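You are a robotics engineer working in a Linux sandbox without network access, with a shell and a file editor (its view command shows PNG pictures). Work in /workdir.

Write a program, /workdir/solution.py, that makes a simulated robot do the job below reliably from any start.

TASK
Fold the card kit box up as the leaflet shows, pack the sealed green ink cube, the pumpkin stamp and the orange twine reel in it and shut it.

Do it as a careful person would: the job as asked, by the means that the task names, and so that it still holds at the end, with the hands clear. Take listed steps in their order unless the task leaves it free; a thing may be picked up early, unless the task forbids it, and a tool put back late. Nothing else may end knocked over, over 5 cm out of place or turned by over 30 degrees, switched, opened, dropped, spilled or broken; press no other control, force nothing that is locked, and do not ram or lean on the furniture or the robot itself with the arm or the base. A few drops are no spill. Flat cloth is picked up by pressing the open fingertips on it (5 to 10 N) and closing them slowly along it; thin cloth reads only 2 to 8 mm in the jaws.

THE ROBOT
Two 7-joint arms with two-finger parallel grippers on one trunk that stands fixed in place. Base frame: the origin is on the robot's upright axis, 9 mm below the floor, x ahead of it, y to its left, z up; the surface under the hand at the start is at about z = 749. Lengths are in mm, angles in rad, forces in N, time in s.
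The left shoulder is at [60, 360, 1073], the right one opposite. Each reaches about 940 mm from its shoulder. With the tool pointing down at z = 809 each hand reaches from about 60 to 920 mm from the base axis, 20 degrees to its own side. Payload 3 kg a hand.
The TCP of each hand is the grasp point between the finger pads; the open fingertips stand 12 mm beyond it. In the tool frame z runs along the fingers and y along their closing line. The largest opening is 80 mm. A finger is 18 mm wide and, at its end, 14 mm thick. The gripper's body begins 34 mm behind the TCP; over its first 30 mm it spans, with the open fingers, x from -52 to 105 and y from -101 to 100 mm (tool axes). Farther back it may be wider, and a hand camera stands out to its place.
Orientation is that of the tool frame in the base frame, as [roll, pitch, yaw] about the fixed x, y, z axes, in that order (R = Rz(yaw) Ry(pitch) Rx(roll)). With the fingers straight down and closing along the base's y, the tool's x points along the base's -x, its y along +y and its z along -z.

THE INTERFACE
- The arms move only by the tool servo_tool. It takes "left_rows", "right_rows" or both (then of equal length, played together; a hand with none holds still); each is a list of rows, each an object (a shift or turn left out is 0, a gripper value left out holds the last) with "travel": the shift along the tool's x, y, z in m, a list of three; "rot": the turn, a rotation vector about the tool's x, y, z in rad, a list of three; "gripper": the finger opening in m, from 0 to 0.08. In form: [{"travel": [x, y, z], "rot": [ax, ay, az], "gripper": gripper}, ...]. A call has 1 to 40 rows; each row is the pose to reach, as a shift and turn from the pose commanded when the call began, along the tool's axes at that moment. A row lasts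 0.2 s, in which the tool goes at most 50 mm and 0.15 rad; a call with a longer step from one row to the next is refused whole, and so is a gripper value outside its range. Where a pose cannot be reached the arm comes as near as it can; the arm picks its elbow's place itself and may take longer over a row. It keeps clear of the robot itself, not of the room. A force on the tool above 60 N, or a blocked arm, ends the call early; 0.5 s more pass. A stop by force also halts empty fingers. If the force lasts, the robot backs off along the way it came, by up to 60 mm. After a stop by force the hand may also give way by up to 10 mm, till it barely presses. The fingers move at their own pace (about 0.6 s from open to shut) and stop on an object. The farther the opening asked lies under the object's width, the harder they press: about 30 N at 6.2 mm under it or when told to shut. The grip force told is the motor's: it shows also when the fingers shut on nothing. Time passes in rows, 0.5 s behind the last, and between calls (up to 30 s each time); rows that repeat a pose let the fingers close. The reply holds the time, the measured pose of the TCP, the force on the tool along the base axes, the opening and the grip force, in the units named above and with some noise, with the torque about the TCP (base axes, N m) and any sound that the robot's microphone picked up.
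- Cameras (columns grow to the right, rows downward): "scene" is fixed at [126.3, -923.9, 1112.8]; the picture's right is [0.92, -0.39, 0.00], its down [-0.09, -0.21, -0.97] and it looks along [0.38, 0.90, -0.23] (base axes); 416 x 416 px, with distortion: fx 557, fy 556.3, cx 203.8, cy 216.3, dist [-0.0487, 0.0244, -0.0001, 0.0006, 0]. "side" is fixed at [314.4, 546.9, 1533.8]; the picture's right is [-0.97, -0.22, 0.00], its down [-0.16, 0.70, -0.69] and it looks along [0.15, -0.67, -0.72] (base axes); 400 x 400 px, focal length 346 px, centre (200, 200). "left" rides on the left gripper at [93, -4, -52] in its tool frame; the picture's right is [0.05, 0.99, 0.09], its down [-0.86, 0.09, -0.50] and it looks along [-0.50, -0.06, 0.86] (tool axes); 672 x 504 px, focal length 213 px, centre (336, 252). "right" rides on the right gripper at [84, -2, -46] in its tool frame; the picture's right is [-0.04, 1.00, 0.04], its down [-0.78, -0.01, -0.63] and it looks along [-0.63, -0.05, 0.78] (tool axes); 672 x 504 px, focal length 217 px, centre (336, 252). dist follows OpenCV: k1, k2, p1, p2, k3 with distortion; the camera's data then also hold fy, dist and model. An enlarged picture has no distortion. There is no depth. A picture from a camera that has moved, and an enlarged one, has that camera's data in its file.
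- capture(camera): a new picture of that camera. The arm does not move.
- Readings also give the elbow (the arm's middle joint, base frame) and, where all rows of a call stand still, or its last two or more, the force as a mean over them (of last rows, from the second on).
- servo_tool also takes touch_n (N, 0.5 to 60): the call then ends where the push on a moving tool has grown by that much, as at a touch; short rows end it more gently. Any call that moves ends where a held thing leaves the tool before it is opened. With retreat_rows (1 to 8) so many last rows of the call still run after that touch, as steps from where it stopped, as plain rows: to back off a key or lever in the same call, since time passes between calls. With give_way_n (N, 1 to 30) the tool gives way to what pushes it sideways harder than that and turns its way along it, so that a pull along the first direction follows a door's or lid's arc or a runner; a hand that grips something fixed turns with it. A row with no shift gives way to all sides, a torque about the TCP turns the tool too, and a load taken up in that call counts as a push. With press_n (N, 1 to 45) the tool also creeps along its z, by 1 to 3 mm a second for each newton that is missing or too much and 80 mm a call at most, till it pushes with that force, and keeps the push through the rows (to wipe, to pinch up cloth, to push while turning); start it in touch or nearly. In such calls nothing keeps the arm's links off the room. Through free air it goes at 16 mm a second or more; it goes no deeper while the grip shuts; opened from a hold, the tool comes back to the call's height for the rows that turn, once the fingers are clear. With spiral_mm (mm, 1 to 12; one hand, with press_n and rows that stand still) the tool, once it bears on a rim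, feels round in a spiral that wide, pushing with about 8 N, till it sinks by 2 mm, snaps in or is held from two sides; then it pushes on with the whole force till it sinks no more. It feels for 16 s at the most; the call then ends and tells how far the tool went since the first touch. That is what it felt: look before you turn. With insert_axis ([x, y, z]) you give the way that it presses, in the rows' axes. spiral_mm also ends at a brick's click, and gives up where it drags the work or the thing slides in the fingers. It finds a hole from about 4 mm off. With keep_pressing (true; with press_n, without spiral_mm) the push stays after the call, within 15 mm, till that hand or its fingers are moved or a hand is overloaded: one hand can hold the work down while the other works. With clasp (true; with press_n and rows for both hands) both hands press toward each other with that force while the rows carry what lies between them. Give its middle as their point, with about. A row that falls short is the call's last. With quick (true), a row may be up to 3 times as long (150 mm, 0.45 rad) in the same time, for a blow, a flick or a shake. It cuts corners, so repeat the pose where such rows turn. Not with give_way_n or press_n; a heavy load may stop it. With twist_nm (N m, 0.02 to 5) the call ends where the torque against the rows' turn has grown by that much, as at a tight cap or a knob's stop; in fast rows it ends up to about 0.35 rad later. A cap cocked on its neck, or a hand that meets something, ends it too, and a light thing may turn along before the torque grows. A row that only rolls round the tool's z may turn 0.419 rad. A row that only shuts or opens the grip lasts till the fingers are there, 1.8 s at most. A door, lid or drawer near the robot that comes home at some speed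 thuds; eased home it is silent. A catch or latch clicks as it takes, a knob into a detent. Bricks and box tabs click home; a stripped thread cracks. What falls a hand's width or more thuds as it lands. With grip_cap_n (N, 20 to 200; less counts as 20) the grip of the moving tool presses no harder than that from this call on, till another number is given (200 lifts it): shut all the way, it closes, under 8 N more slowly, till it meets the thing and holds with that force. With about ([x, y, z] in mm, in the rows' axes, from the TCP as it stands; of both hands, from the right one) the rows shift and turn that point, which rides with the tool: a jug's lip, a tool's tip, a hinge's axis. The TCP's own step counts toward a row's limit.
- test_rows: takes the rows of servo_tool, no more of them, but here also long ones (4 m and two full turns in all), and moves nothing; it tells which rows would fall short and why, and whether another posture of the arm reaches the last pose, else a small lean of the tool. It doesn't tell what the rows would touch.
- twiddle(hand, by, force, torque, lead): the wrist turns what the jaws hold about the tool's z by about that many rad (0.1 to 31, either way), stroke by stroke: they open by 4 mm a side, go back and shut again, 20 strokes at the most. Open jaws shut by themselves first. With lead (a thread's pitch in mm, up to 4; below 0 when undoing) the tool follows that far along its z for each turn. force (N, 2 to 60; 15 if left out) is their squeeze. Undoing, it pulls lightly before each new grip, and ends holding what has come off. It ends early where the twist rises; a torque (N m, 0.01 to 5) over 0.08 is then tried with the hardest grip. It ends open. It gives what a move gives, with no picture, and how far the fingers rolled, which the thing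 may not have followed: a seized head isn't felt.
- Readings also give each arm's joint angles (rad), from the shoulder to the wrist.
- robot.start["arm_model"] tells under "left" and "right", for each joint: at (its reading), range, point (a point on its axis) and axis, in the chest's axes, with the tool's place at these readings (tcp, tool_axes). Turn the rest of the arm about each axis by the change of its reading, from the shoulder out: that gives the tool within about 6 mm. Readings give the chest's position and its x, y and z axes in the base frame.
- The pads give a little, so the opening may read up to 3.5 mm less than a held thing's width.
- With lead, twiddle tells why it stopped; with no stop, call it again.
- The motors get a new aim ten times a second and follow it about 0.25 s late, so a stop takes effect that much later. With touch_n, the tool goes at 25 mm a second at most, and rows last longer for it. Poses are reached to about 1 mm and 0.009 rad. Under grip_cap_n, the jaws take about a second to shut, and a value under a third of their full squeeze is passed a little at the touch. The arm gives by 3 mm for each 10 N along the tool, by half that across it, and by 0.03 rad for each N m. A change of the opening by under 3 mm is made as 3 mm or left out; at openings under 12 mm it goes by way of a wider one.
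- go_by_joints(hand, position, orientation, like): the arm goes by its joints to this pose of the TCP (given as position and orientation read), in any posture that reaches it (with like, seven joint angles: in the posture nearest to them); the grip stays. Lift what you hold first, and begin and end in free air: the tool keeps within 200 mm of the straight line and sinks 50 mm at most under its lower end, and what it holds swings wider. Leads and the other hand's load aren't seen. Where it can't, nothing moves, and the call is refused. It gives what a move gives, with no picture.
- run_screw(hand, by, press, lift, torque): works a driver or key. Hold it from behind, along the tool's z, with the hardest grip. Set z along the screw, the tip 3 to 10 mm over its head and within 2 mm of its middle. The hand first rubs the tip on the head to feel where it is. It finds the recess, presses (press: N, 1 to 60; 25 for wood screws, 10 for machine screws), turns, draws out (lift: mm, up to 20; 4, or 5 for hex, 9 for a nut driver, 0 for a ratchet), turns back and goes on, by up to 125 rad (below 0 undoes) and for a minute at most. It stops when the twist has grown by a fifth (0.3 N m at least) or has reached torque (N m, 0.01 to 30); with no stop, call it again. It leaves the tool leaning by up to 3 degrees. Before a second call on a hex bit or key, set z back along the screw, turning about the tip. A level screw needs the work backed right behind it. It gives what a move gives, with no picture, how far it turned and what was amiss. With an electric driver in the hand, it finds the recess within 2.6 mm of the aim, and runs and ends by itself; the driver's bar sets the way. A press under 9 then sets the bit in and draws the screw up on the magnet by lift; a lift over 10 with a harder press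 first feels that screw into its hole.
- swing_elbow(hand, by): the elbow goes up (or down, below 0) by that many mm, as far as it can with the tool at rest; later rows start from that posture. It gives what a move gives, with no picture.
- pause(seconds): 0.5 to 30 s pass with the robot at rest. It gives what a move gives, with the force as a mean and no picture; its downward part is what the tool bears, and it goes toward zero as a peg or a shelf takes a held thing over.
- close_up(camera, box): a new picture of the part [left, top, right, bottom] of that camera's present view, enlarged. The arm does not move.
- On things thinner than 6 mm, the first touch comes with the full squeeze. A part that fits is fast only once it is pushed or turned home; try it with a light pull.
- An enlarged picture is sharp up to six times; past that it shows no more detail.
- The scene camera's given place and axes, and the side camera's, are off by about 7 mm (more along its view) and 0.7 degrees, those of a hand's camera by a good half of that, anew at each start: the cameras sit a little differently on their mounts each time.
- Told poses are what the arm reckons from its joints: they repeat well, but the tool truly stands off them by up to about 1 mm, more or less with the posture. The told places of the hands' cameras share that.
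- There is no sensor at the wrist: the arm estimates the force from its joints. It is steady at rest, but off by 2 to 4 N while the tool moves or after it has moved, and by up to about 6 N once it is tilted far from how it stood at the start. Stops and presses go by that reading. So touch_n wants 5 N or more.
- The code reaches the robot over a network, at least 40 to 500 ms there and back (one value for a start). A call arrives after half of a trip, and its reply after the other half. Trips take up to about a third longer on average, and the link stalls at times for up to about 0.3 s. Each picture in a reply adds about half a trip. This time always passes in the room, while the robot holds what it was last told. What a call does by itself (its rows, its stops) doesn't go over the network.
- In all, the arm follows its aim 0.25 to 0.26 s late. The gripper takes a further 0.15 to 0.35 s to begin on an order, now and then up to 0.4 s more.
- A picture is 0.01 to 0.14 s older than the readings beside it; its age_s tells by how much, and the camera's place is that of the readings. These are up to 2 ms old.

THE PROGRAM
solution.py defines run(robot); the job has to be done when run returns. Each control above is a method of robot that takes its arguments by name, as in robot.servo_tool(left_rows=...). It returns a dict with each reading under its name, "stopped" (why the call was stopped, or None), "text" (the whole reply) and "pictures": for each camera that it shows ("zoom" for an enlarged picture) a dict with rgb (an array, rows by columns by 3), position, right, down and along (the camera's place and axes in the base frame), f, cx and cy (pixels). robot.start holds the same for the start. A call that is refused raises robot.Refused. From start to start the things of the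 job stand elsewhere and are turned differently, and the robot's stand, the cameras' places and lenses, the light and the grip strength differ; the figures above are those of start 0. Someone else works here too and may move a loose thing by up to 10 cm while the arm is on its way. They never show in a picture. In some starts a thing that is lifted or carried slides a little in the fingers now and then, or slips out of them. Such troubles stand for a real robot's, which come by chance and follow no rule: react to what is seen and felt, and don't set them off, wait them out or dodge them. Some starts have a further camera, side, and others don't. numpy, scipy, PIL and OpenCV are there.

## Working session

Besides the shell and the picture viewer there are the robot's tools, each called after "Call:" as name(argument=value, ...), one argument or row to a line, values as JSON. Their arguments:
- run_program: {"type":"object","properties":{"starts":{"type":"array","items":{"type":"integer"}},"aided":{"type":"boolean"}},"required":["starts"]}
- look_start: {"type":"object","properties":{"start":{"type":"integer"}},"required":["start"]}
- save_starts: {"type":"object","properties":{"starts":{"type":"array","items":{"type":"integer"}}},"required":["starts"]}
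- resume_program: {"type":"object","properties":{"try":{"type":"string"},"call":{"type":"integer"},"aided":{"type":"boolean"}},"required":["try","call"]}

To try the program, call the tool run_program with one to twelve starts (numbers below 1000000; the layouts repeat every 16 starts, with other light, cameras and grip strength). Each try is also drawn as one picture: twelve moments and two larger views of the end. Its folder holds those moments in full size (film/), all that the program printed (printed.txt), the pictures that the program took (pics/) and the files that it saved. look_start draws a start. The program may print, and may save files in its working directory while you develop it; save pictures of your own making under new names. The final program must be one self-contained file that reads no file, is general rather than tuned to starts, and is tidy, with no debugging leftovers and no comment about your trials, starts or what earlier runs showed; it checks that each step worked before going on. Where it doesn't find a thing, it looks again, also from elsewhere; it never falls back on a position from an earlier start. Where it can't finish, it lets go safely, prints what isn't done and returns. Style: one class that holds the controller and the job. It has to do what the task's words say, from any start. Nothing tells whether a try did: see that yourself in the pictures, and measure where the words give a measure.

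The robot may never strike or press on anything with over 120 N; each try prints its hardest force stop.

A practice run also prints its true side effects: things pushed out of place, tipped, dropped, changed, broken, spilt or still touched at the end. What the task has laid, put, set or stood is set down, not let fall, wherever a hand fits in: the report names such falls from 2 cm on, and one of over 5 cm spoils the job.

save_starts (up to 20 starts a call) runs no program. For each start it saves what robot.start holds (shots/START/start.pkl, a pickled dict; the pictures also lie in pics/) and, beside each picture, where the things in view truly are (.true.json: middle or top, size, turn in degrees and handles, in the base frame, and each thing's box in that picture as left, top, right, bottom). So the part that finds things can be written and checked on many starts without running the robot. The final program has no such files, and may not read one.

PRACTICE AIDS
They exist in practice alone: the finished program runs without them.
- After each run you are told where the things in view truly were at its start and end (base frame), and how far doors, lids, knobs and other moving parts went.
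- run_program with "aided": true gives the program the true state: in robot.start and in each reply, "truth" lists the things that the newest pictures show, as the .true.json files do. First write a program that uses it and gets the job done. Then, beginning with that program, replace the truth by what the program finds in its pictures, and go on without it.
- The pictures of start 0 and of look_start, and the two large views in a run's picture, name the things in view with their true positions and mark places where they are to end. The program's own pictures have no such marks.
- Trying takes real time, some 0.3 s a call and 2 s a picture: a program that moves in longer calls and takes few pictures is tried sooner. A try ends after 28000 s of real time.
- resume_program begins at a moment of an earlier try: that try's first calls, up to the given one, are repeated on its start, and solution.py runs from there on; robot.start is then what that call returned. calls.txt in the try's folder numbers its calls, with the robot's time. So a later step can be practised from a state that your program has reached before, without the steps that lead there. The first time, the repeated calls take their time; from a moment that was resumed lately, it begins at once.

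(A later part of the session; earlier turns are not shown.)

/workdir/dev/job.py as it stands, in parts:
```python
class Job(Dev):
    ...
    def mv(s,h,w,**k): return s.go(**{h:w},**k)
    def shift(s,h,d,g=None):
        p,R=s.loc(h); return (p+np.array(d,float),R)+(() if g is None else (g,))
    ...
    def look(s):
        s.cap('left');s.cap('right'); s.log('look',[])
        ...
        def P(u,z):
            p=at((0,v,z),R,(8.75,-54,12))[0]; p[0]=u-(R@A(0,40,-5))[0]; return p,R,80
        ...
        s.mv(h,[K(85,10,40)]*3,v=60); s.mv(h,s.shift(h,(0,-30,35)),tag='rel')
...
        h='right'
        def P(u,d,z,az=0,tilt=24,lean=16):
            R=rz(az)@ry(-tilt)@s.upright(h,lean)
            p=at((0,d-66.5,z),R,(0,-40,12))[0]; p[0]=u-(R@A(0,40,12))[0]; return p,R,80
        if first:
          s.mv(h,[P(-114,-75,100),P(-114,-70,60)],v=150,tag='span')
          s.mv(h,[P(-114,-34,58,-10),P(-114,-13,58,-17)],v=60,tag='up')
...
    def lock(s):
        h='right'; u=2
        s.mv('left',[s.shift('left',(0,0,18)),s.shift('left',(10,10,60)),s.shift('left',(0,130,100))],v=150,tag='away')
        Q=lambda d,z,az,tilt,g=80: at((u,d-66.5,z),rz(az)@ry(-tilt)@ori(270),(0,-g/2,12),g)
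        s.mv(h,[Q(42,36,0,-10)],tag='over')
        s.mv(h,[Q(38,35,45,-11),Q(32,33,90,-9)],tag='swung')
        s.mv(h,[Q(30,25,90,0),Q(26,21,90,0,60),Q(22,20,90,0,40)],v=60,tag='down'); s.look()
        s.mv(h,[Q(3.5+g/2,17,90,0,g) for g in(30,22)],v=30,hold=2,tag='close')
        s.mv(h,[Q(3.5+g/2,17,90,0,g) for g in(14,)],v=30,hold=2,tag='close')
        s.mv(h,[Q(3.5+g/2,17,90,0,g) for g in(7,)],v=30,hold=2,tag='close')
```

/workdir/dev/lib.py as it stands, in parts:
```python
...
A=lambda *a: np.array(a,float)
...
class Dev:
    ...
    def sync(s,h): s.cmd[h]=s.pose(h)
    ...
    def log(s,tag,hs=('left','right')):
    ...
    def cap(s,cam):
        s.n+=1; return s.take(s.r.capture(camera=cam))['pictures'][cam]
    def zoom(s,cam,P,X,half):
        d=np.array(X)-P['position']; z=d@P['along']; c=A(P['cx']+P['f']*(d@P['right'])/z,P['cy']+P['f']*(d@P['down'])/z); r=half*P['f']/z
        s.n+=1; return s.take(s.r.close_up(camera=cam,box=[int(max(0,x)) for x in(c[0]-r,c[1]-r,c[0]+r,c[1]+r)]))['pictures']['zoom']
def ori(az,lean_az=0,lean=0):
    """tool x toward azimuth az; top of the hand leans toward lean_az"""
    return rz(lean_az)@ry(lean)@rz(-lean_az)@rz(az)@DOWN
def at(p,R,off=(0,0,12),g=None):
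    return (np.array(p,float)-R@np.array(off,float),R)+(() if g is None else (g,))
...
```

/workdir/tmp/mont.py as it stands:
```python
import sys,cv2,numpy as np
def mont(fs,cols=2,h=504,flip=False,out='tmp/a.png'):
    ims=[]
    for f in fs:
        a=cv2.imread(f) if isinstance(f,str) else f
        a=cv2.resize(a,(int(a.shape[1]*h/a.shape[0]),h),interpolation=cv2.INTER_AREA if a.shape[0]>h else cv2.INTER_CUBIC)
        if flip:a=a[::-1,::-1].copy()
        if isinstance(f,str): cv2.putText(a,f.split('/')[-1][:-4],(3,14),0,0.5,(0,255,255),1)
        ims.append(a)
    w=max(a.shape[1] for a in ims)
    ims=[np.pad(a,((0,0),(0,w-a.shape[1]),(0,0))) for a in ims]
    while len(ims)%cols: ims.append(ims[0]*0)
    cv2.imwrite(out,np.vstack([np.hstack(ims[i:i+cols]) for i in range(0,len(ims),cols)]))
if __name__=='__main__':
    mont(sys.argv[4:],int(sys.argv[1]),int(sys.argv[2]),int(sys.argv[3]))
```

Call:
resume_program(
  try="026_start1",
  call=54,
  aided=true,
)

```text
start 1: the program ran to its end; ended at 163 s after 42 calls; force stops 0; side effects: kit box is still touched; kit box inner is still touched; kit box left side is still touched; picture: runs/036_start1/film.png
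truly, at the start (base frame, mm): card kit box middle [438.0, 200.0, 737.0], turned 0.0 degrees; sealed green ink cube middle [403.0, -104.0, 750.0], turned -125.0 degrees; card kit box inside top [438.0, 202.0, 738.0], turned 0.0 degrees; pumpkin stamp middle [492.0, -105.0, 751.0], turned 155.0 degrees; orange twine reel middle [568.0, -84.0, 752.0], turned -177.0 degrees; card kit box right side middle [535.0, 199.0, 737.0], turned to 0.0 degrees (shut 90.0, open 0.0); card kit box right back ear middle [535.0, 286.0, 737.0], turned to 0.0 degrees (shut 90.0, open 0.0); card kit box right front ear middle [535.0, 111.0, 737.0], turned to -0.0 degrees (shut 90.0, open 0.0); kit box leaflet middle [839.0, 225.0, 868.0], turned -72.0 degrees; kit goods tray middle [489.0, -88.0, 741.0], turned -98.0 degrees; card kit box back wall middle [438.0, 287.0, 737.0], turned to -0.0 degrees (shut 90.0, open 0.0); card kit box front wall middle [438.0, 113.0, 737.0], turned to -0.0 degrees (shut 90.0, open 0.0); card kit box right lid wing middle [526.0, 371.0, 737.0], turned to 0.0 degrees (shut 90.0, open 0.0); card kit box wall top middle [438.0, 89.0, 737.0], turned to -0.0 degrees (shut 90.0, open 0.0); card kit box inner wall middle [437.0, 65.0, 737.0], turned to 0.0 degrees (shut 90.0, open 0.0); card kit box lid middle [439.0, 369.0, 737.0], turned to -0.0 degrees (shut 90.0, open 0.0)
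truly, at the end (base frame, mm): card kit box middle [523.0, 209.0, 737.0], turned 3.0 degrees; sealed green ink cube middle [403.0, -104.0, 750.0], turned -125.0 degrees; pumpkin stamp middle [492.0, -105.0, 751.0], turned 155.0 degrees; orange twine reel middle [568.0, -84.0, 752.0], turned -177.0 degrees; card kit box left front ear middle [475.0, 147.0, 757.0], turned to 98.3 degrees (shut 90.0, open 0.0); card kit box right side middle [599.0, 213.0, 758.0], turned to 88.7 degrees (shut 90.0, open 0.0); card kit box inner wall middle [525.0, 170.0, 776.0], turned to 11.6 degrees (shut 90.0, open 0.0); card kit box wall top middle [526.0, 147.0, 778.0], turned to 84.5 degrees (shut 90.0, open 0.0); card kit box front wall middle [526.0, 143.0, 758.0], turned to 91.2 degrees (shut 90.0, open 0.0); card kit box right back ear middle [575.0, 286.0, 758.0], turned to 62.3 degrees (shut 90.0, open 0.0); card kit box left side middle [447.0, 205.0, 758.0], turned to 91.1 degrees (shut 90.0, open 0.0); card kit box right front ear middle [577.0, 153.0, 758.0], turned to 99.9 degrees (shut 90.0, open 0.0); card kit box back wall middle [518.0, 296.0, 737.0], turned to 0.1 degrees (shut 90.0, open 0.0); card kit box left back ear middle [463.0, 281.0, 757.0], turned to 60.1 degrees (shut 90.0, open 0.0); card kit box lid middle [513.0, 378.0, 737.0], turned to -0.1 degrees (shut 90.0, open 0.0); card kit box right lid wing middle [600.0, 385.0, 737.0], turned to 0.0 degrees (shut 90.0, open 0.0)
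truly, parts that move: card kit box right side turns from 90 (shut) to 0 (open) degrees: 0 at the start, 0 to 88.7 on the way, 88.7 at the end; card kit box right back ear turns from 90 (shut) to 0 (open) degrees: 0 at the start, 0 to 62.3 on the way, 62.3 at the end; card kit box right front ear turns from 90 (shut) to 0 (open) degrees: -0 at the start, -0 to 100.1 on the way, 99.9 at the end; card kit box back wall turns from 90 (shut) to 0 (open) degrees: -0 at the start, -0 to 3.5 on the way, 0.1 at the end; card kit box front wall turns from 90 (shut) to 0 (open) degrees: -0 at the start, -0 to 91.2 on the way, 91.2 at the end; card kit box right lid wing turns from 90 (shut) to 0 (open) degrees: 0 at the start, 0 to 0 on the way, 0 at the end; card kit box wall top turns from 90 (shut) to 0 (open) degrees: -0 at the start, -0 to 84.5 on the way, 84.5 at the end; card kit box inner wall turns from 90 (shut) to 0 (open) degrees: 0 at the start, -8.5 to 22.5 on the way, 11.6 at the end
.0 | Rs=89
68 place: r[-25. -134. 104.4] e[0. -0.3 -0.2] F[0.2 -1.7 0.8] g69.8 w-0.8 | Rs=88 box[524, 206, 737],2,0
2.023786825500121
71 pre: r[-24.4 -125.4 16.2] e[0.6 -3.3 -0.7] F[-2.2 -7.7 0.4] g60.5 w-1.0 | 
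72 p1: r[-24.7 -125. 21.1] e[0.3 -2.9 -1.5] F[-2. -7.4 -0.8] g60.5 w-1.0 | Rs=88 fw=2 wt=1 iw=1
73 pre2: r[-24.3 -125.2 16.1] e[0.7 -2.6 -0.5] F[-1.1 -7.6 0.2] g60.5 w-1.0 | Rs=88 fw=1
74 p2: r[-23.7 -110.8 47.7] e[1.3 -2.8 0.7] F[-1.8 -7.3 2.7] g60.5 w-0.9 | fw=0 wt=27 iw=22 box[524, 207, 737],2,0
75 p3: r[-24.6 -97.3 50.9] e[0.4 -0.9 -0.6] F[0.4 -4.7 0.6] g60.1 w-1.0 | Rs=87 Rfe=58 fw=9 wt=33 iw=22
76 narrow: r[-24.8 -120.2 42.6] e[0.2 -0.3 -0.4] F[0. -2.1 -0.7] g10.5 w-1.0 | Rs=87 Rfe=58 fw=9 wt=38 iw=18
77 pinch: r[-24.9 -120.9 42.1] e[0.1 0.9 -0.3] F[0.7 3.2 0.4] g2.7 w-1.0 | Rs=88 fw=9 wt=39 iw=21
78 k30: r[-25.7 -118.2 56.6] e[-0.7 -1.8 -4.9] F[-2.9 -3.6 -9.2] g2.7 w-0.9 | Rs=85 Rfe=59 fw=13 wt=39 iw=16 bw=4 box[523, 206, 741],2,4
79 k60: r[-26.1 -99.6 74. ] e[-1.1 -0.3 -3.2] F[-3.4 -0.1 -6.9] g2.7 w-0.9 | Rs=82 Ls=52 Rfe=82 Lfe=64 fw=54 wt=14 iw=4 bw=1 box[522, 207, 738],2,1
80 k90: r[-26.2 -72. 80.7] e[-1.2 -1.9 -3.6] F[-4.3 -4.2 -4.3] g2.7 w-0.9 | Rs=83 Ls=50 Rfe=88 Lfe=84 fw=83 wt=7 iw=-3 bw=0 box[522, 207, 737],2,0
81 k100: r[-26.2 -63.5 81.1] e[-1.2 -1.9 -2.7] F[-6.3 -7.9 -2.9] g3.1 w-0.9 | Rs=83 Rfe=91 Lfe=92 fw=91 wt=7 iw=-8
83 rel: r[-25.1 -107.4 117.7] e[-0.1 -0. -1. ] F[-1.4 1.1 -1.3] g40.2 w-0.8 | Rs=82 Rfe=79 Lfe=58 fw=44 wt=18 iw=1
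85 look: | 
86 span: r[-82.3 -139.3 53.2] e[-0.2 0.5 -1.1] F[-2.2 -2.4 -0.8] g80.0 w-1.9 | Rs=82 Rfe=78 fw=44 box[521, 207, 737],2,0
87 up: r[-84.3 -71. 52. ] e[0.2 -0.4 -0.3] F[-0.7 -4.4 1.1] g80.0 w-1.8 | Rs=82 Ls=50 Rfe=88 Lfe=86 fw=80 wt=22 iw=2
88 side in: r[-53. -68. 53.9] e[-3.5 0.6 1.6] F[-10.3 -3.7 4.7] g80.0 w-1.7 | Rs=82 Ls=84 Lfe=88 fw=80 wt=27 iw=4 box[521, 207, 737],3,0
90 look: | Ls=84 fw=80 wt=27 iw=4
91 roll: r[-48.1 -62.7 53.8] e[-0.1 -1.5 -0.5] F[-3.8 -5.1 0. ] g80.0 w-1.7 | Rs=82 Ls=91 Rfe=90 Lfe=90 fw=89 wt=27
92 roll: r[-45.4 -56.2 51.4] e[-0.8 -2.1 0.8] F[-7.2 -8.6 3.5] g80.0 w-1.6 | Rs=83 Ls=90 Rfe=95 Lfe=90 fw=91 wt=48 iw=11
93 roll: r[-41.9 -47.6 48.4] e[-0.4 -3.4 2.3] F[-8.1 -13.5 7.2] g80.0 w-1.4 | Rs=86 Ls=91 Rfe=100 Lfe=93 fw=91 wt=74 iw=9 bw=0 box[522, 207, 737],3,0
94 roll: r[-39.2 -40. 49.3] e[0.1 -4.4 6.8] F[-9.9 -19.1 18.9] g80.0 w-1.3 rot2 | Rs=88 Ls=91 Rfe=100 Lfe=99 fw=91 wt=82 iw=10 lid=-0 box[523, 209, 737],3,0
96 look: | Rs=88 Ls=91 Rfe=100 Lfe=99 wt=84 iw=12
```

```bash
cd /workdir && head -8 runs/036_start1/printed.txt
python3 - <<'E'
j=open('dev/job.py').read()
j=j.replace("""        s.mv(h,[P(-114,-75,100),P(-114,-70,60)],v=150,tag='span')
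        s.mv(h,[P(-114,-34,58,-10),P(-114,-13,58,-17)],v=60,tag='up')
        s.mv(h,[P(-79,-11,58,-17)],v=50,tag='side in'); s.look()
        for w in((-78.5,0,60,-12),(-77.5,12,54,-4,21,12),(-77,24,45,0,15,8),(-77,32,37,0,9,5)): s.mv(h,[P(*w)],v=40,tag='roll')
        s.look()
""","""        if first:
          s.mv(h,[P(-114,-75,100),P(-114,-70,60)],v=150,tag='span')
          s.mv(h,[P(-114,-34,58,-10),P(-114,-13,58,-17)],v=60,tag='up')
          s.mv(h,[P(-79,-11,58,-17),P(-78.5,0,60,-12)],v=50,tag='side in')
        for w in((-78.5,14,61,-4,24,14),(-78,30,55,0,20,10),(-78,40,46,0,14,7),(-78,42,36,0,8,4)): s.mv(h,[P(*w)],v=40,tag='roll')
""").replace("def roll(s):","def roll(s,first=True):")
j=j.replace("Q(32,37,0,-10)","Q(42,36,0,-10)").replace("Q(30,35,45,-11),Q(28,33,90,-8)","Q(38,35,45,-11),Q(32,33,90,-9)").replace("Q(26,26,90,0),Q(24,22,90,0,60)","Q(30,25,90,0),Q(26,21,90,0,60)")
open('dev/job.py','w').write(j)
E
cat > dev/run.py <<'E'
def main(s):
    s.roll(False); s.lock(); s.look()
E
sh dev/mk 36 91
```

```text
56 look: | Rs=59 Ls=55 Rfe=58 Lfe=58 Rbe=62 Lbe=60 box[525, 205, 737],2,0
58 place: l[0.8 41.1 52.4] e[0.2 -0.2 0.5] F[0.3 1. -1.9] g69.8 w-0.9 | Rs=59
59 place: r[-39.2 -107.8 84.9] e[0.7 0.3 -0.8] F[-0.1 -1.3 0.4] g0.0 w-0.9 | 
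63 hold: r[ 0.8 -42.4 16.7] e[0.8 0.1 11.8] F[-5.2 -7.8 24.7] g69.8 w-0.9 | Rfe=58 box[525, 206, 737],2,0
65 side: l[39.6 22.3 34.2] e[1.9 0.4 2.4] F[7.3 1.3 4. ] g80.0 w-0.9 | Rs=88
66 hold side: l[39.5 22.6 20.6] e[2.3 0.8 8.8] F[5.3 1. 22.6] g79.6 w-1.0 | Rs=89
68 place: r[-25. -134. 104.4] e[0. -0.3 -0.2] F[0.2 -1.7 0.8] g69.8 w-0.8 | Rs=88 box[524, 206, 737],2,0
2.023786825500121
```

Call:
resume_program(
  try="036_start1",
  call=91,
  aided=true,
)

```text
start 1: the program ran to its end; ended at 180 s after 15 calls; force stops 0; side effects: kit box front is still touched; kit box inner is still touched; picture: runs/037_start1/film.png
truly, at the start (base frame, mm): card kit box middle [438.0, 200.0, 737.0], turned 0.0 degrees; sealed green ink cube middle [403.0, -104.0, 750.0], turned -125.0 degrees; card kit box inside top [438.0, 202.0, 738.0], turned 0.0 degrees; pumpkin stamp middle [492.0, -105.0, 751.0], turned 155.0 degrees; orange twine reel middle [568.0, -84.0, 752.0], turned -177.0 degrees; card kit box right side middle [535.0, 199.0, 737.0], turned to 0.0 degrees (shut 90.0, open 0.0); card kit box right back ear middle [535.0, 286.0, 737.0], turned to 0.0 degrees (shut 90.0, open 0.0); card kit box right front ear middle [535.0, 111.0, 737.0], turned to -0.0 degrees (shut 90.0, open 0.0); kit box leaflet middle [839.0, 225.0, 868.0], turned -72.0 degrees; kit goods tray middle [489.0, -88.0, 741.0], turned -98.0 degrees; card kit box back wall middle [438.0, 287.0, 737.0], turned to -0.0 degrees (shut 90.0, open 0.0); card kit box front wall middle [438.0, 113.0, 737.0], turned to -0.0 degrees (shut 90.0, open 0.0); card kit box right lid wing middle [526.0, 371.0, 737.0], turned to 0.0 degrees (shut 90.0, open 0.0); card kit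 box wall top middle [438.0, 89.0, 737.0], turned to -0.0 degrees (shut 90.0, open 0.0); card kit box inner wall middle [437.0, 65.0, 737.0], turned to 0.0 degrees (shut 90.0, open 0.0); card kit box lid middle [439.0, 369.0, 737.0], turned to -0.0 degrees (shut 90.0, open 0.0)
truly, at the end (base frame, mm): card kit box middle [531.0, 203.0, 737.0], turned 2.0 degrees; sealed green ink cube middle [403.0, -104.0, 750.0], turned -125.0 degrees; card kit box inside top [531.0, 205.0, 738.0], turned 2.0 degrees; pumpkin stamp middle [492.0, -105.0, 751.0], turned 155.0 degrees; orange twine reel middle [568.0, -84.0, 752.0], turned -177.0 degrees; card kit box inner wall middle [533.0, 150.0, 759.0], turned to 70.9 degrees (shut 90.0, open 0.0); card kit box front wall middle [533.0, 136.0, 757.0], turned to 90.1 degrees (shut 90.0, open 0.0); card kit box wall top middle [533.0, 140.0, 778.0], turned to 88.3 degrees (shut 90.0, open 0.0); card kit box right front ear middle [584.0, 141.0, 758.0], turned to 89.6 degrees (shut 90.0, open 0.0); card kit box left side middle [454.0, 201.0, 758.0], turned to 88.9 degrees (shut 90.0, open 0.0); card kit box right side middle [608.0, 205.0, 758.0], turned to 88.9 degrees (shut 90.0, open 0.0); card kit box lid middle [526.0, 372.0, 737.0], turned to -0.0 degrees (shut 90.0, open 0.0); card kit box right back ear middle [585.0, 279.0, 758.0], turned to 62.2 degrees (shut 90.0, open 0.0); card kit box right lid wing middle [613.0, 377.0, 737.0], turned to 0.0 degrees (shut 90.0, open 0.0); card kit box back wall middle [528.0, 290.0, 737.0], turned to -0.0 degrees (shut 90.0, open 0.0); card kit box left back ear middle [472.0, 276.0, 758.0], turned to 60.0 degrees (shut 90.0, open 0.0)
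truly, parts that move: card kit box right side turns from 90 (shut) to 0 (open) degrees: 0 at the start, 0 to 90 on the way, 88.9 at the end; card kit box right back ear turns from 90 (shut) to 0 (open) degrees: 0 at the start, 0 to 62.3 on the way, 62.2 at the end; card kit box right front ear turns from 90 (shut) to 0 (open) degrees: -0 at the start, -0 to 99.4 on the way, 89.6 at the end; card kit box back wall turns from 90 (shut) to 0 (open) degrees: -0 at the start, -0 to 3.5 on the way, -0 at the end; card kit box front wall turns from 90 (shut) to 0 (open) degrees: -0 at the start, -0 to 90.8 on the way, 90.1 at the end; card kit box right lid wing turns from 90 (shut) to 0 (open) degrees: 0 at the start, 0 to 0 on the way, 0 at the end; card kit box wall top turns from 90 (shut) to 0 (open) degrees: -0 at the start, -0 to 98 on the way, 88.3 at the end; card kit box inner wall turns from 90 (shut) to 0 (open) degrees: 0 at the start, -8.5 to 70.9 on the way, 70.9 at the end
92 roll: r[-46.9 -55.1 54.4] e[0.1 -2.6 -1. ] F[-5.1 -9.5 -0.2] g80.0 w-1.7 | Rs=83 Ls=91 Rfe=94 Lfe=90 Rbe=62 Lbe=60 fw=91 wt=41 iw=10 box[521, 207, 737],3,0
93 roll: r[-44.4 -40.8 52.5] e[0.1 -2.2 0.1] F[-6.2 -8.5 1.5] g80.0 w-1.5 | Rs=84 Ls=92 Rfe=97 fw=91 wt=60 iw=14
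94 roll: r[-41.8 -30.1 49.1] e[0.3 -2.1 1.2] F[-6.6 -8.7 5.7] g80.0 w-1.4 | Rs=86 Ls=92 Rfe=99 fw=91 wt=74 iw=14
95 roll: r[-39.6 -25.9 44.7] e[0.4 -0.6 2.4] F[-5.5 -5.7 7.6] g80.0 w-1.2 | Rs=90 Ls=92 Rfe=96 Lfe=90 fw=91 wt=89 iw=15
96 away: l[40.1 149.3 112.2] e[-0. -0.5 0.4] F[0.9 -1.5 -0.4] g79.6 w-0.8 | Rs=89 Ls=90 Rfe=90 Lfe=90 fw=90 wt=92 iw=12 box[523, 208, 737],2,0
97 over: r[-33.3 -24.6 55.5] e[2. -0.1 0.7] F[0.4 -1.7 3.4] g80.0 w-0.9 | Rs=90 Ls=90 Rfe=90 Lfe=90 fw=91 wt=95 iw=13 box[524, 208, 737],3,0
98 swung: r[ 3. -71.3 52.3] e[1. 0.8 1.2] F[-0.2 0.4 5.2] g80.0 w-1.2 | Rs=90 Ls=90 Rfe=90 Lfe=90 fw=90 wt=97 iw=14 box[528, 210, 737],5,0
99 down: r[ 3.1 -64. 32.8] e[1.1 0.5 0.8] F[0.1 -0.4 3.2] g56.6 w-1.2 | Rfe=90 Lfe=90 Rbe=62 fw=91 wt=98 iw=27 box[528, 199, 737],4,0
101 look: | Lbe=60 wt=98 iw=28 box[529, 191, 737],4,0
102 close: r[ 3.1 -63.4 30.1] e[1.1 -0.4 1.1] F[-0.5 -2.9 4.5] g22.6 w-1.2 | Rfe=90 Lfe=90 fw=90 wt=97 iw=54 box[531, 200, 737],2,0
103 close: r[ 3.2 -63.1 30.1] e[1.2 -0.1 1.1] F[0.5 -3.1 5.2] g18.7 w-1.2 | Rs=89 Ls=89 Rfe=90 Lfe=90 fw=90 wt=89 iw=70 box[531, 203, 737],2,0
104 close: r[ 3.2 -63.1 30.1] e[1.2 -0.1 1.1] F[0.5 -2.7 5. ] g18.7 w-1.2 | fw=90 wt=88 iw=71
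106 look: | fw=90 wt=88 iw=71
```

```bash
cd /workdir
cat > dev/run.py <<'E'
def main(s):
    h='right'; u=2
    Q=lambda z,g: at((u,3.5-66.5,z),ori(360),(0,0,12),g)
    s.mv(h,[Q(17,32)],hold=2,tag='open')
    s.mv(h,[Q(7,32)],v=30,tag='low')
    s.mv(h,[Q(7,20)],hold=2,tag='20',grip_cap_n=200)
    s.mv(h,[Q(7,0)],hold=3,tag='shut')
    s.look()
    s.mv(h,[Q(7,32)],hold=3,tag='open')
    s.look()
E
sh dev/mk 37 104
```

```text
(no output)
```

Call:
resume_program(
  try="037_start1",
  call=104,
  aided=true,
)

```text
start 1: the program ran to its end; ended at 190 s after 9 calls; force stops 0; side effects: kit box front is still touched; kit box inner is still touched; picture: runs/038_start1/film.png
truly, at the start (base frame, mm): card kit box middle [438.0, 200.0, 737.0], turned 0.0 degrees; sealed green ink cube middle [403.0, -104.0, 750.0], turned -125.0 degrees; card kit box inside top [438.0, 202.0, 738.0], turned 0.0 degrees; pumpkin stamp middle [492.0, -105.0, 751.0], turned 155.0 degrees; orange twine reel middle [568.0, -84.0, 752.0], turned -177.0 degrees; card kit box right side middle [535.0, 199.0, 737.0], turned to 0.0 degrees (shut 90.0, open 0.0); card kit box right back ear middle [535.0, 286.0, 737.0], turned to 0.0 degrees (shut 90.0, open 0.0); card kit box right front ear middle [535.0, 111.0, 737.0], turned to -0.0 degrees (shut 90.0, open 0.0); kit box leaflet middle [839.0, 225.0, 868.0], turned -72.0 degrees; kit goods tray middle [489.0, -88.0, 741.0], turned -98.0 degrees; card kit box back wall middle [438.0, 287.0, 737.0], turned to -0.0 degrees (shut 90.0, open 0.0); card kit box front wall middle [438.0, 113.0, 737.0], turned to -0.0 degrees (shut 90.0, open 0.0); card kit box right lid wing middle [526.0, 371.0, 737.0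], turned to 0.0 degrees (shut 90.0, open 0.0); card kit box wall top middle [438.0, 89.0, 737.0], turned to -0.0 degrees (shut 90.0, open 0.0); card kit box inner wall middle [437.0, 65.0, 737.0], turned to 0.0 degrees (shut 90.0, open 0.0); card kit box lid middle [439.0, 369.0, 737.0], turned to -0.0 degrees (shut 90.0, open 0.0)
truly, at the end (base frame, mm): card kit box middle [531.0, 197.0, 737.0], turned 2.0 degrees; sealed green ink cube middle [403.0, -104.0, 750.0], turned -125.0 degrees; card kit box inside top [531.0, 199.0, 738.0], turned 2.0 degrees; pumpkin stamp middle [492.0, -105.0, 751.0], turned 155.0 degrees; orange twine reel middle [568.0, -84.0, 752.0], turned -177.0 degrees; card kit box inner wall middle [533.0, 147.0, 765.0], turned to 76.3 degrees (shut 90.0, open 0.0); card kit box front wall middle [533.0, 130.0, 758.0], turned to 87.0 degrees (shut 90.0, open 0.0); card kit box wall top middle [533.0, 132.0, 779.0], turned to 67.8 degrees (shut 90.0, open 0.0); card kit box right front ear middle [585.0, 135.0, 759.0], turned to 89.2 degrees (shut 90.0, open 0.0); card kit box left side middle [453.0, 195.0, 758.0], turned to 86.4 degrees (shut 90.0, open 0.0); card kit box right side middle [609.0, 200.0, 758.0], turned to 86.4 degrees (shut 90.0, open 0.0); card kit box lid middle [526.0, 366.0, 737.0], turned to 0.1 degrees (shut 90.0, open 0.0); card kit box right lid wing middle [613.0, 372.0, 737.0], turned to 0.0 degrees (shut 90.0, open 0.0); card kit box right back ear middle [586.0, 273.0, 759.0], turned to 62.1 degrees (shut 90.0, open 0.0); card kit box back wall middle [528.0, 284.0, 737.0], turned to -0.1 degrees (shut 90.0, open 0.0); card kit box left back ear middle [471.0, 270.0, 759.0], turned to 59.9 degrees (shut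 90.0, open 0.0)
truly, parts that move: card kit box right side turns from 90 (shut) to 0 (open) degrees: 0 at the start, 0 to 90 on the way, 86.4 at the end; card kit box right back ear turns from 90 (shut) to 0 (open) degrees: 0 at the start, 0 to 62.3 on the way, 62.1 at the end; card kit box right front ear turns from 90 (shut) to 0 (open) degrees: -0 at the start, -0 to 99.4 on the way, 89.2 at the end; card kit box back wall turns from 90 (shut) to 0 (open) degrees: -0 at the start, -0.1 to 0.1 on the way, -0.1 at the end; card kit box front wall turns from 90 (shut) to 0 (open) degrees: -0 at the start, -0 to 90.8 on the way, 87 at the end; card kit box right lid wing turns from 90 (shut) to 0 (open) degrees: 0 at the start, 0 to 0 on the way, 0 at the end; card kit box wall top turns from 90 (shut) to 0 (open) degrees: -0 at the start, -0 to 98 on the way, 67.8 at the end; card kit box inner wall turns from 90 (shut) to 0 (open) degrees: 0 at the start, 0 to 108.5 on the way, 76.3 at the end
105 open: r[ 3.4 -62.6 31.5] e[1.4 0.4 2.5] F[0.2 -0.9 2.6] g31.6 w-1.2 | Rs=88 Ls=88 Rfe=89 Lfe=89 Rbe=62 Lbe=60 fw=87 wt=83 iw=65 box[531, 204, 737],2,0
106 low: r[ 2.6 -63.2 18.2] e[0.6 -0.2 -0.8] F[0.2 -1.7 2.8] g32.0 w-1.2 | Rs=88 Ls=88 Rbe=62 Lbe=60 fw=87 wt=82 iw=63 box[532, 197, 737],2,0
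  ! ['stopped in row 1 (right hand): the held thing left the tool; the commanded pose is now the measured one']
107 20: r[ 2.3 -63.1 17.9] e[0. 0. 0.] F[0.1 -1. 0.7] g19.5 w-1.2 | Rs=88 Ls=88 Rfe=89 Lfe=89 fw=88 wt=77 iw=88 bw=0 lid=0 box[531, 203, 739],2,1
108 shut: r[ 2. -63. 18.9] e[0. -0. -0.1] F[-0.1 -1.6 -0.6] g9.0 w-1.2 | Rs=88 Ls=88 Rfe=90 Lfe=90 fw=90 wt=72 iw=108 lid=0 box[531, 207, 739],2,1
110 look: | Ls=88 Rfe=90 Lfe=90 bw=0 box[531, 207, 740],2,1
111 open: r[ 2. -62.8 19.3] e[0. 0.2 0.3] F[-0.6 -1.2 0.3] g32.4 w-1.2 | Rs=86 Ls=86 Rfe=89 Lfe=89 fw=87 wt=68 iw=76 bw=-0 lid=0 box[531, 197, 737],2,0
113 look: |
```

```bash
cd /workdir && cat > dev/run.py <<'E'
def main(s):
    h='right'; u=2
    Q=lambda z,g: at((u,3.5-66.5,z),ori(360),(0,0,12),g)
    s.mv(h,[Q(13,32)],v=30,tag='up')
    s.mv(h,[Q(13,0)],hold=3,tag='shut'); print(s.st['right_gripper_force'])
    s.mv(h,[Q(13,0)],hold=3,tag='shut')
    for z in(9,6,3,0,-3): s.mv(h,[Q(z,0)],v=20,tag='down')
    s.look()
    s.mv(h,[Q(8,32)],hold=3,tag='open')
    s.look()
E
sh dev/mk 38 111
```

```text
(no output)
```

Call:
resume_program(
  try="038_start1",
  call=111,
  aided=true,
)

```text
start 1: the program ran to its end; ended at 203 s after 13 calls; force stops 0; side effects: kit box front is still touched; kit box inner is still touched; picture: runs/039_start1/film.png
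truly, at the start (base frame, mm): card kit box middle [438.0, 200.0, 737.0], turned 0.0 degrees; sealed green ink cube middle [403.0, -104.0, 750.0], turned -125.0 degrees; card kit box inside top [438.0, 202.0, 738.0], turned 0.0 degrees; pumpkin stamp middle [492.0, -105.0, 751.0], turned 155.0 degrees; orange twine reel middle [568.0, -84.0, 752.0], turned -177.0 degrees; card kit box right side middle [535.0, 199.0, 737.0], turned to 0.0 degrees (shut 90.0, open 0.0); card kit box right back ear middle [535.0, 286.0, 737.0], turned to 0.0 degrees (shut 90.0, open 0.0); card kit box right front ear middle [535.0, 111.0, 737.0], turned to -0.0 degrees (shut 90.0, open 0.0); kit box leaflet middle [839.0, 225.0, 868.0], turned -72.0 degrees; kit goods tray middle [489.0, -88.0, 741.0], turned -98.0 degrees; card kit box back wall middle [438.0, 287.0, 737.0], turned to -0.0 degrees (shut 90.0, open 0.0); card kit box front wall middle [438.0, 113.0, 737.0], turned to -0.0 degrees (shut 90.0, open 0.0); card kit box right lid wing middle [526.0, 371.0, 737.0], turned to 0.0 degrees (shut 90.0, open 0.0); card kit box wall top middle [438.0, 89.0, 737.0], turned to -0.0 degrees (shut 90.0, open 0.0); card kit box inner wall middle [437.0, 65.0, 737.0], turned to 0.0 degrees (shut 90.0, open 0.0); card kit box lid middle [439.0, 369.0, 737.0], turned to -0.0 degrees (shut 90.0, open 0.0)
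truly, at the end (base frame, mm): card kit box middle [531.0, 197.0, 737.0], turned 2.0 degrees; sealed green ink cube middle [403.0, -104.0, 750.0], turned -125.0 degrees; card kit box inside top [531.0, 199.0, 738.0], turned 2.0 degrees; pumpkin stamp middle [492.0, -105.0, 751.0], turned 155.0 degrees; orange twine reel middle [568.0, -84.0, 752.0], turned -177.0 degrees; card kit box inner wall middle [533.0, 147.0, 766.0], turned to 82.0 degrees (shut 90.0, open 0.0); card kit box front wall middle [533.0, 130.0, 758.0], turned to 87.1 degrees (shut 90.0, open 0.0); card kit box wall top middle [533.0, 132.0, 780.0], turned to 61.8 degrees (shut 90.0, open 0.0); card kit box right front ear middle [585.0, 136.0, 759.0], turned to 89.2 degrees (shut 90.0, open 0.0); card kit box left side middle [453.0, 195.0, 758.0], turned to 85.9 degrees (shut 90.0, open 0.0); card kit box right side middle [609.0, 200.0, 758.0], turned to 85.9 degrees (shut 90.0, open 0.0); card kit box lid middle [525.0, 367.0, 737.0], turned to 0.0 degrees (shut 90.0, open 0.0); card kit box right lid wing middle [612.0, 372.0, 737.0], turned to 0.0 degrees (shut 90.0, open 0.0); card kit box right back ear middle [586.0, 274.0, 759.0], turned to 62.0 degrees (shut 90.0, open 0.0); card kit box back wall middle [528.0, 285.0, 737.0], turned to -0.0 degrees (shut 90.0, open 0.0); card kit box left back ear middle [471.0, 270.0, 759.0], turned to 59.8 degrees (shut 90.0, open 0.0)
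truly, parts that move: card kit box right side turns from 90 (shut) to 0 (open) degrees: 0 at the start, 0 to 88.9 on the way, 85.9 at the end; card kit box right back ear turns from 90 (shut) to 0 (open) degrees: 0 at the start, 0 to 62.2 on the way, 62 at the end; card kit box right front ear turns from 90 (shut) to 0 (open) degrees: -0 at the start, -0 to 89.8 on the way, 89.2 at the end; card kit box back wall turns from 90 (shut) to 0 (open) degrees: -0 at the start, -1.4 to 0.1 on the way, -0 at the end; card kit box front wall turns from 90 (shut) to 0 (open) degrees: -0 at the start, -0 to 90.5 on the way, 87.1 at the end; card kit box right lid wing turns from 90 (shut) to 0 (open) degrees: 0 at the start, 0 to 0 on the way, 0 at the end; card kit box wall top turns from 90 (shut) to 0 (open) degrees: -0 at the start, -0 to 88.5 on the way, 61.8 at the end; card kit box inner wall turns from 90 (shut) to 0 (open) degrees: 0 at the start, 0 to 117.5 on the way, 82 at the end
112 up: r[ 1.7 -62.9 25. ] e[-0.3 0.1 0. ] F[-0.4 -1.7 -2. ] g32.8 w-1.2 | Rs=86 Ls=86 Rfe=89 Lfe=89? Rbe=62 Lbe=60 fw=87 wt=65 iw=78 bw=-1 lid=-0 box[531, 197, 742],2,0
113 shut: r[ 1.8 -63. 25.5] e[-0.2 -0. 0.5] F[-0.2 -1.3 -1.8] g9.0 w-1.2 | Rs=87 Ls=87 Rfe=90 Rbe=62 Lbe=60 fw=90 wt=62 iw=118 bw=-1 lid=-1 box[531, 207, 747],2,0
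40.6
114 shut: r[ 1.8 -63. 25.4] e[-0.2 -0. 0.4] F[-0.3 -1.3 -2. ] g9.0 w-1.2 | 
115 down: r[ 1.9 -63. 21.5] e[-0.1 -0. 0.5] F[-0.4 -1.9 -0.7] g9.0 w-1.2 | Rs=88 bw=-1 box[531, 207, 743],2,0
116 down: r[ 1.8 -63.1 18.1] e[-0.2 -0.1 0.1] F[0.2 -1.6 -0.5] g9.0 w-1.2 | Ls=88 bw=-0 lid=-0 box[531, 207, 739],2,0
117 down: r[ 2.1 -63.2 15.6] e[0.1 -0.2 0.6] F[-0.2 -1.5 1.1] g9.0 w-1.2 | wt=62 iw=117 bw=-0 lid=-0 box[531, 207, 737],2,0
118 down: r[ 2.2 -63. 15.6] e[0.2 -0. 3.6] F[-1.2 -2.5 5.8] g9.0 w-1.2 | fw=90 wt=62 iw=117
119 down: r[ 2.3 -62.9 15.6] e[0.3 0.1 6.6] F[-2.7 -5.4 12.7] g9.0 w-1.2 | wt=62 iw=117
121 look: | Lfe=90
122 open: r[ 1.3 -62.8 19.7] e[-0.7 0.2 -0.3] F[0.4 -1.3 -1.2] g32.0 w-1.2 | Rs=86 Ls=86 Rfe=89 Lfe=89 fw=87 wt=62 iw=82 box[531, 197, 737],2,0
124 look: |
```

```bash
cd /workdir && cat > dev/run.py <<'E'
def main(s):
    h='right'; u=2
    Q=lambda z,g: at((u,3.5-66.5,z),ori(360),(0,0,12),g)
    s.mv(h,[Q(16,0)],hold=3,tag='shut',grip_cap_n=200); print(s.st['right_gripper_force'])
    s.mv(h,[Q(16,0)],hold=2,tag='shut')
    for z in(12,8,4,0,-3): s.mv(h,[Q(z,0)],v=20,tag='down')
    s.look()
    s.mv(h,[Q(10,0)],tag='up')
    s.mv(h,[Q(10,40)],hold=3,tag='open')
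    s.look()
E
sh dev/mk 37 104
```

```text
(no output)
```

Call:
resume_program(
  try="037_start1",
  call=104,
  aided=true,
)

```text
start 1: the program ran to its end; ended at 193 s after 13 calls; force stops 0; side effects: the hand isn't clear of kit box; picture: runs/040_start1/film.png
truly, at the start (base frame, mm): card kit box middle [438.0, 200.0, 737.0], turned 0.0 degrees; sealed green ink cube middle [403.0, -104.0, 750.0], turned -125.0 degrees; card kit box inside top [438.0, 202.0, 738.0], turned 0.0 degrees; pumpkin stamp middle [492.0, -105.0, 751.0], turned 155.0 degrees; orange twine reel middle [568.0, -84.0, 752.0], turned -177.0 degrees; card kit box right side middle [535.0, 199.0, 737.0], turned to 0.0 degrees (shut 90.0, open 0.0); card kit box right back ear middle [535.0, 286.0, 737.0], turned to 0.0 degrees (shut 90.0, open 0.0); card kit box right front ear middle [535.0, 111.0, 737.0], turned to -0.0 degrees (shut 90.0, open 0.0); kit box leaflet middle [839.0, 225.0, 868.0], turned -72.0 degrees; kit goods tray middle [489.0, -88.0, 741.0], turned -98.0 degrees; card kit box back wall middle [438.0, 287.0, 737.0], turned to -0.0 degrees (shut 90.0, open 0.0); card kit box front wall middle [438.0, 113.0, 737.0], turned to -0.0 degrees (shut 90.0, open 0.0); card kit box right lid wing middle [526.0, 371.0, 737.0], turned to 0.0 degrees (shut 90.0, open 0.0); card kit box wall top middle [438.0, 89.0, 737.0], turned to -0.0 degrees (shut 90.0, open 0.0); card kit box inner wall middle [437.0, 65.0, 737.0], turned to 0.0 degrees (shut 90.0, open 0.0); card kit box lid middle [439.0, 369.0, 737.0], turned to -0.0 degrees (shut 90.0, open 0.0)
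truly, at the end (base frame, mm): card kit box middle [531.0, 208.0, 737.0], turned 2.0 degrees; sealed green ink cube middle [403.0, -104.0, 750.0], turned -125.0 degrees; card kit box inside top [531.0, 209.0, 738.0], turned 2.0 degrees; pumpkin stamp middle [492.0, -105.0, 751.0], turned 155.0 degrees; orange twine reel middle [568.0, -84.0, 752.0], turned -177.0 degrees; card kit box inner wall middle [533.0, 148.0, 760.0], turned to 107.8 degrees (shut 90.0, open 0.0); card kit box front wall middle [533.0, 141.0, 758.0], turned to 89.6 degrees (shut 90.0, open 0.0); card kit box wall top middle [533.0, 144.0, 779.0], turned to 70.2 degrees (shut 90.0, open 0.0); card kit box left front ear middle [482.0, 143.0, 758.0], turned to 89.5 degrees (shut 90.0, open 0.0); card kit box right front ear middle [585.0, 146.0, 758.0], turned to 89.5 degrees (shut 90.0, open 0.0); card kit box left side middle [454.0, 205.0, 758.0], turned to 87.9 degrees (shut 90.0, open 0.0); card kit box right side middle [609.0, 210.0, 758.0], turned to 88.0 degrees (shut 90.0, open 0.0); card kit box lid middle [526.0, 377.0, 737.0], turned to 0.1 degrees (shut 90.0, open 0.0); card kit box right back ear middle [586.0, 283.0, 758.0], turned to 62.1 degrees (shut 90.0, open 0.0); card kit box right lid wing middle [613.0, 382.0, 737.0], turned to 0.0 degrees (shut 90.0, open 0.0); card kit box back wall middle [529.0, 295.0, 737.0], turned to -0.1 degrees (shut 90.0, open 0.0)
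truly, parts that move: card kit box right side turns from 90 (shut) to 0 (open) degrees: 0 at the start, 0 to 88.9 on the way, 88 at the end; card kit box right back ear turns from 90 (shut) to 0 (open) degrees: 0 at the start, 0 to 62.2 on the way, 62.1 at the end; card kit box right front ear turns from 90 (shut) to 0 (open) degrees: -0 at the start, -0 to 90.4 on the way, 89.5 at the end; card kit box back wall turns from 90 (shut) to 0 (open) degrees: -0 at the start, -0.1 to 0.2 on the way, -0.1 at the end; card kit box front wall turns from 90 (shut) to 0 (open) degrees: -0 at the start, -0 to 90.6 on the way, 89.6 at the end; card kit box right lid wing turns from 90 (shut) to 0 (open) degrees: 0 at the start, 0 to 0 on the way, 0 at the end; card kit box wall top turns from 90 (shut) to 0 (open) degrees: -0 at the start, -0 to 88.5 on the way, 70.2 at the end; card kit box inner wall turns from 90 (shut) to 0 (open) degrees: 0 at the start, 0 to 107.8 on the way, 107.8 at the end
105 shut: r[ 3.1 -62.9 30.4] e[1.1 0.1 2.4] F[0.5 -2.7 7. ] g13.7 w-1.2 rot1 | Rs=88 Ls=88 Rfe=90 Lfe=90? Rbe=62 Lbe=60 fw=91 wt=73 iw=96 bw=0 lid=-0 box[531, 205, 737],2,0
32.3
106 shut: r[ 3.1 -63. 30.4] e[1.1 -0. 2.4] F[0.3 -3. 6.9] g13.3 w-1.2 rot1 | Rfe=90 wt=73 iw=96
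107 down: r[ 3.2 -62.9 30.4] e[1.2 0.1 6.4] F[-2.1 -6.6 15.4] g13.3 w-1.2 rot1 | Ls=88 wt=72 iw=97
108 down: r[ 3.3 -62.7 30.4] e[1.3 0.3 10.4] F[-3.3 -6.7 23. ] g13.3 w-1.2 rot1 | Rs=88 Rfe=90 wt=72 iw=97 box[531, 206, 737],2,0
109 down: r[ 3.3 -62.7 30.4] e[1.3 0.3 14.4] F[-5.8 -10.3 31.7] g13.3 w-1.3 rot1 | Rfe=90 wt=72 iw=98
110 down: r[ 3.4 -62.7 30.4] e[1.4 0.3 18.4] F[-8. -12.7 40. ] g13.3 w-1.3 rot1 | iw=98
111 down: r[ 3.4 -62.7 30.4] e[1.4 0.3 21.4] F[-9.6 -14.6 46. ] g13.3 w-1.2 | 
113 look: | wt=72
114 up: r[ 3.4 -62.9 30.4] e[1.4 0.1 8.4] F[-2.7 -5.7 19.1] g12.9 w-1.2 rot1 | Rfe=90 wt=71 iw=99
115 open: r[ 3.5 -62.9 30.4] e[1.5 0.1 8.4] F[-0.1 -0.5 0.5] g40.6 w-1.2 rot1 | Rs=88 Ls=88 Rfe=90 Rbe=62 fw=90 wt=70 iw=108 bw=-0 lid=0 box[531, 208, 737],2,0
117 look: | Lfe=90
```

```bash
cd /workdir && cat > dev/run.py <<'E'
def main(s):
    h='right'; u=2
    s.mv(h,s.shift(h,(0,0,0)),tag='still')
    s.mv(h,s.shift(h,(0,0,60)),tag='up'); print(s.st['text'][:1500]); print([k for k in s.st])
    s.sync(h)
    s.mv(h,[(A(-60,-160,160),ori(300))]); 
    s.mv('left',[at((40,-50,75),ori(90,90,30))],tag='l')
    P=s.cap('left'); s.zoom('left',P,s.O+s.B@A(50,-58,15),45); s.log('z')
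E
sh dev/mk 40 115
```

```text
(no output)
```

Call:
resume_program(
  try="040_start1",
  call=115,
  aided=true,
)

```text
start 1: the program ran to its end; ended at 200 s after 6 calls; force stops 0; side effects: none; picture: runs/041_start1/film.png
truly, at the start (base frame, mm): card kit box middle [438.0, 200.0, 737.0], turned 0.0 degrees; sealed green ink cube middle [403.0, -104.0, 750.0], turned -125.0 degrees; card kit box inside top [438.0, 202.0, 738.0], turned 0.0 degrees; pumpkin stamp middle [492.0, -105.0, 751.0], turned 155.0 degrees; orange twine reel middle [568.0, -84.0, 752.0], turned -177.0 degrees; card kit box right side middle [535.0, 199.0, 737.0], turned to 0.0 degrees (shut 90.0, open 0.0); card kit box right back ear middle [535.0, 286.0, 737.0], turned to 0.0 degrees (shut 90.0, open 0.0); card kit box right front ear middle [535.0, 111.0, 737.0], turned to -0.0 degrees (shut 90.0, open 0.0); kit box leaflet middle [839.0, 225.0, 868.0], turned -72.0 degrees; kit goods tray middle [489.0, -88.0, 741.0], turned -98.0 degrees; card kit box back wall middle [438.0, 287.0, 737.0], turned to -0.0 degrees (shut 90.0, open 0.0); card kit box front wall middle [438.0, 113.0, 737.0], turned to -0.0 degrees (shut 90.0, open 0.0); card kit box right lid wing middle [526.0, 371.0, 737.0], turned to 0.0 degrees (shut 90.0, open 0.0); card kit box wall top middle [438.0, 89.0, 737.0], turned to -0.0 degrees (shut 90.0, open 0.0); card kit box inner wall middle [437.0, 65.0, 737.0], turned to 0.0 degrees (shut 90.0, open 0.0); card kit box lid middle [439.0, 369.0, 737.0], turned to -0.0 degrees (shut 90.0, open 0.0)
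truly, at the end (base frame, mm): card kit box middle [531.0, 208.0, 737.0], turned 2.0 degrees; sealed green ink cube middle [403.0, -104.0, 750.0], turned -125.0 degrees; card kit box inside top [531.0, 209.0, 738.0], turned 2.0 degrees; pumpkin stamp middle [492.0, -105.0, 751.0], turned 155.0 degrees; orange twine reel middle [568.0, -84.0, 752.0], turned -177.0 degrees; card kit box wall top middle [533.0, 144.0, 779.0], turned to 70.2 degrees (shut 90.0, open 0.0); card kit box right front ear middle [585.0, 146.0, 758.0], turned to 89.5 degrees (shut 90.0, open 0.0); card kit box inner wall middle [533.0, 148.0, 760.0], turned to 107.8 degrees (shut 90.0, open 0.0); card kit box front wall middle [533.0, 141.0, 758.0], turned to 89.6 degrees (shut 90.0, open 0.0); card kit box right side middle [609.0, 210.0, 758.0], turned to 88.0 degrees (shut 90.0, open 0.0); card kit box left side middle [454.0, 205.0, 758.0], turned to 87.9 degrees (shut 90.0, open 0.0); card kit box right back ear middle [586.0, 283.0, 758.0], turned to 62.1 degrees (shut 90.0, open 0.0); card kit box back wall middle [529.0, 295.0, 737.0], turned to -0.1 degrees (shut 90.0, open 0.0); card kit box left back ear middle [472.0, 281.0, 758.0], turned to 59.9 degrees (shut 90.0, open 0.0); kit goods tray middle [489.0, -88.0, 741.0], turned -98.0 degrees; card kit box lid middle [526.0, 377.0, 737.0], turned to 0.1 degrees (shut 90.0, open 0.0)
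truly, parts that move: card kit box right side turns from 90 (shut) to 0 (open) degrees: 0 at the start, 0 to 88.9 on the way, 88 at the end; card kit box right back ear turns from 90 (shut) to 0 (open) degrees: 0 at the start, 0 to 62.2 on the way, 62.1 at the end; card kit box right front ear turns from 90 (shut) to 0 (open) degrees: -0 at the start, -0 to 90.4 on the way, 89.5 at the end; card kit box back wall turns from 90 (shut) to 0 (open) degrees: -0 at the start, -0.1 to 0.2 on the way, -0.1 at the end; card kit box front wall turns from 90 (shut) to 0 (open) degrees: -0 at the start, -0 to 90.6 on the way, 89.6 at the end; card kit box right lid wing turns from 90 (shut) to 0 (open) degrees: 0 at the start, 0 to 0 on the way, 0 at the end; card kit box wall top turns from 90 (shut) to 0 (open) degrees: -0 at the start, -0 to 88.5 on the way, 70.2 at the end; card kit box inner wall turns from 90 (shut) to 0 (open) degrees: 0 at the start, 0 to 107.8 on the way, 107.8 at the end
116 still: r[ 3.5 -62.9 30.4] e[1.5 0.1 8.4] F[-0. -0.4 0.5] g40.6 w-1.2 rot1 | Rs=88 Ls=88 Rfe=90 Lfe=90? Rbe=62 Lbe=60 fw=90 wt=70 iw=108 bw=-0 lid=0 box[531, 208, 737],2,0
117 up: r[ 2.3 -63.1 81.9] e[0.3 -0.1 -0.1] F[-0.3 -2. -1.1] g40.6 w-1.2 | 
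t: 194.2
left_position: [556.5, 358.0, 847.4]
left_orientation: [3.028, 0.346, 1.568]
left_wrist_force: [-0.1, 1.3, -0.2]
left_wrist_torque: [-0.09, -0.13, -0.02]
left_finger_gap: 79.6
left_gripper_force: 0.1
left_joint angles: [-1.365, 0.764, 1.155, 2.419, -0.757, 0.482, -1.196]
left_elbow: [183.0, 582.0, 1277.9]
right_position: [526.5, 144.0, 817.2]
right_orientation: [-3.14, 0.0, 0.031]
right_wrist_force: [-0.2, -2.0, -1.1]
right_wrist_torque: [0.25, 0.0, -0.09]
right_finger_gap: 40.6
right_gripper_force: 0.0
right_joint angles: [-0.007, 1.218, 1.126, 1.559, -1.176, 1.157, -1.785]
right_elbow: [368.9, -287.9, 1148.9]
right joints allow a turn about the tool's z of: [4.887, -1.745]
chest position: [0.2, 0.1, 1072.8]
chest axes: [[1.0, 0.0, -0.0001], [0.0, 1.0, 0.0], [0.0001, 0.0, 1.0]]
['stopped', 'text', 't', 'left_position', 'left_orientation', 'left_wrist_force', 'left_wrist_torque', 'left_finger_gap', 'left_gripper_force', 'left_joint angles', 'left_elbow', 'right_position', 'right_orientation', 'right_wrist_force', 'right_wrist_torque', 'right_finger_gap', 'right_gripper_force', 'right_joint angles', 'right_elbow', "right joints allow a turn about the tool's z of", 'chest position', 'chest axes', 'truth', 'pictures']
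119 l: l[40.5 -43.2 84.7] e[0.5 0.8 -0.7] F[0.6 0.4 -1.5] g79.6 w-0.7 | 
121 z: l[40.5 -43.2 84.7] e[0.5 0.8 -0.7] F[0.6 0.4 -1.5] g79.6 w-0.7 r[-59.6 -159.2 159.5] e[0.4 0.8 -0.5] F[-0.9 -1. 0.4] g40.6 w-1.0 |
```

```bash
cd /workdir && python3 tmp/mont.py 2 504 1 runs/041_start1/pics/*_left.png runs/041_start1/pics/*_zoom.png; ls runs/041_start1/pics
```

```text
157_left.json
157_left.png
158_zoom.json
158_zoom.png
```

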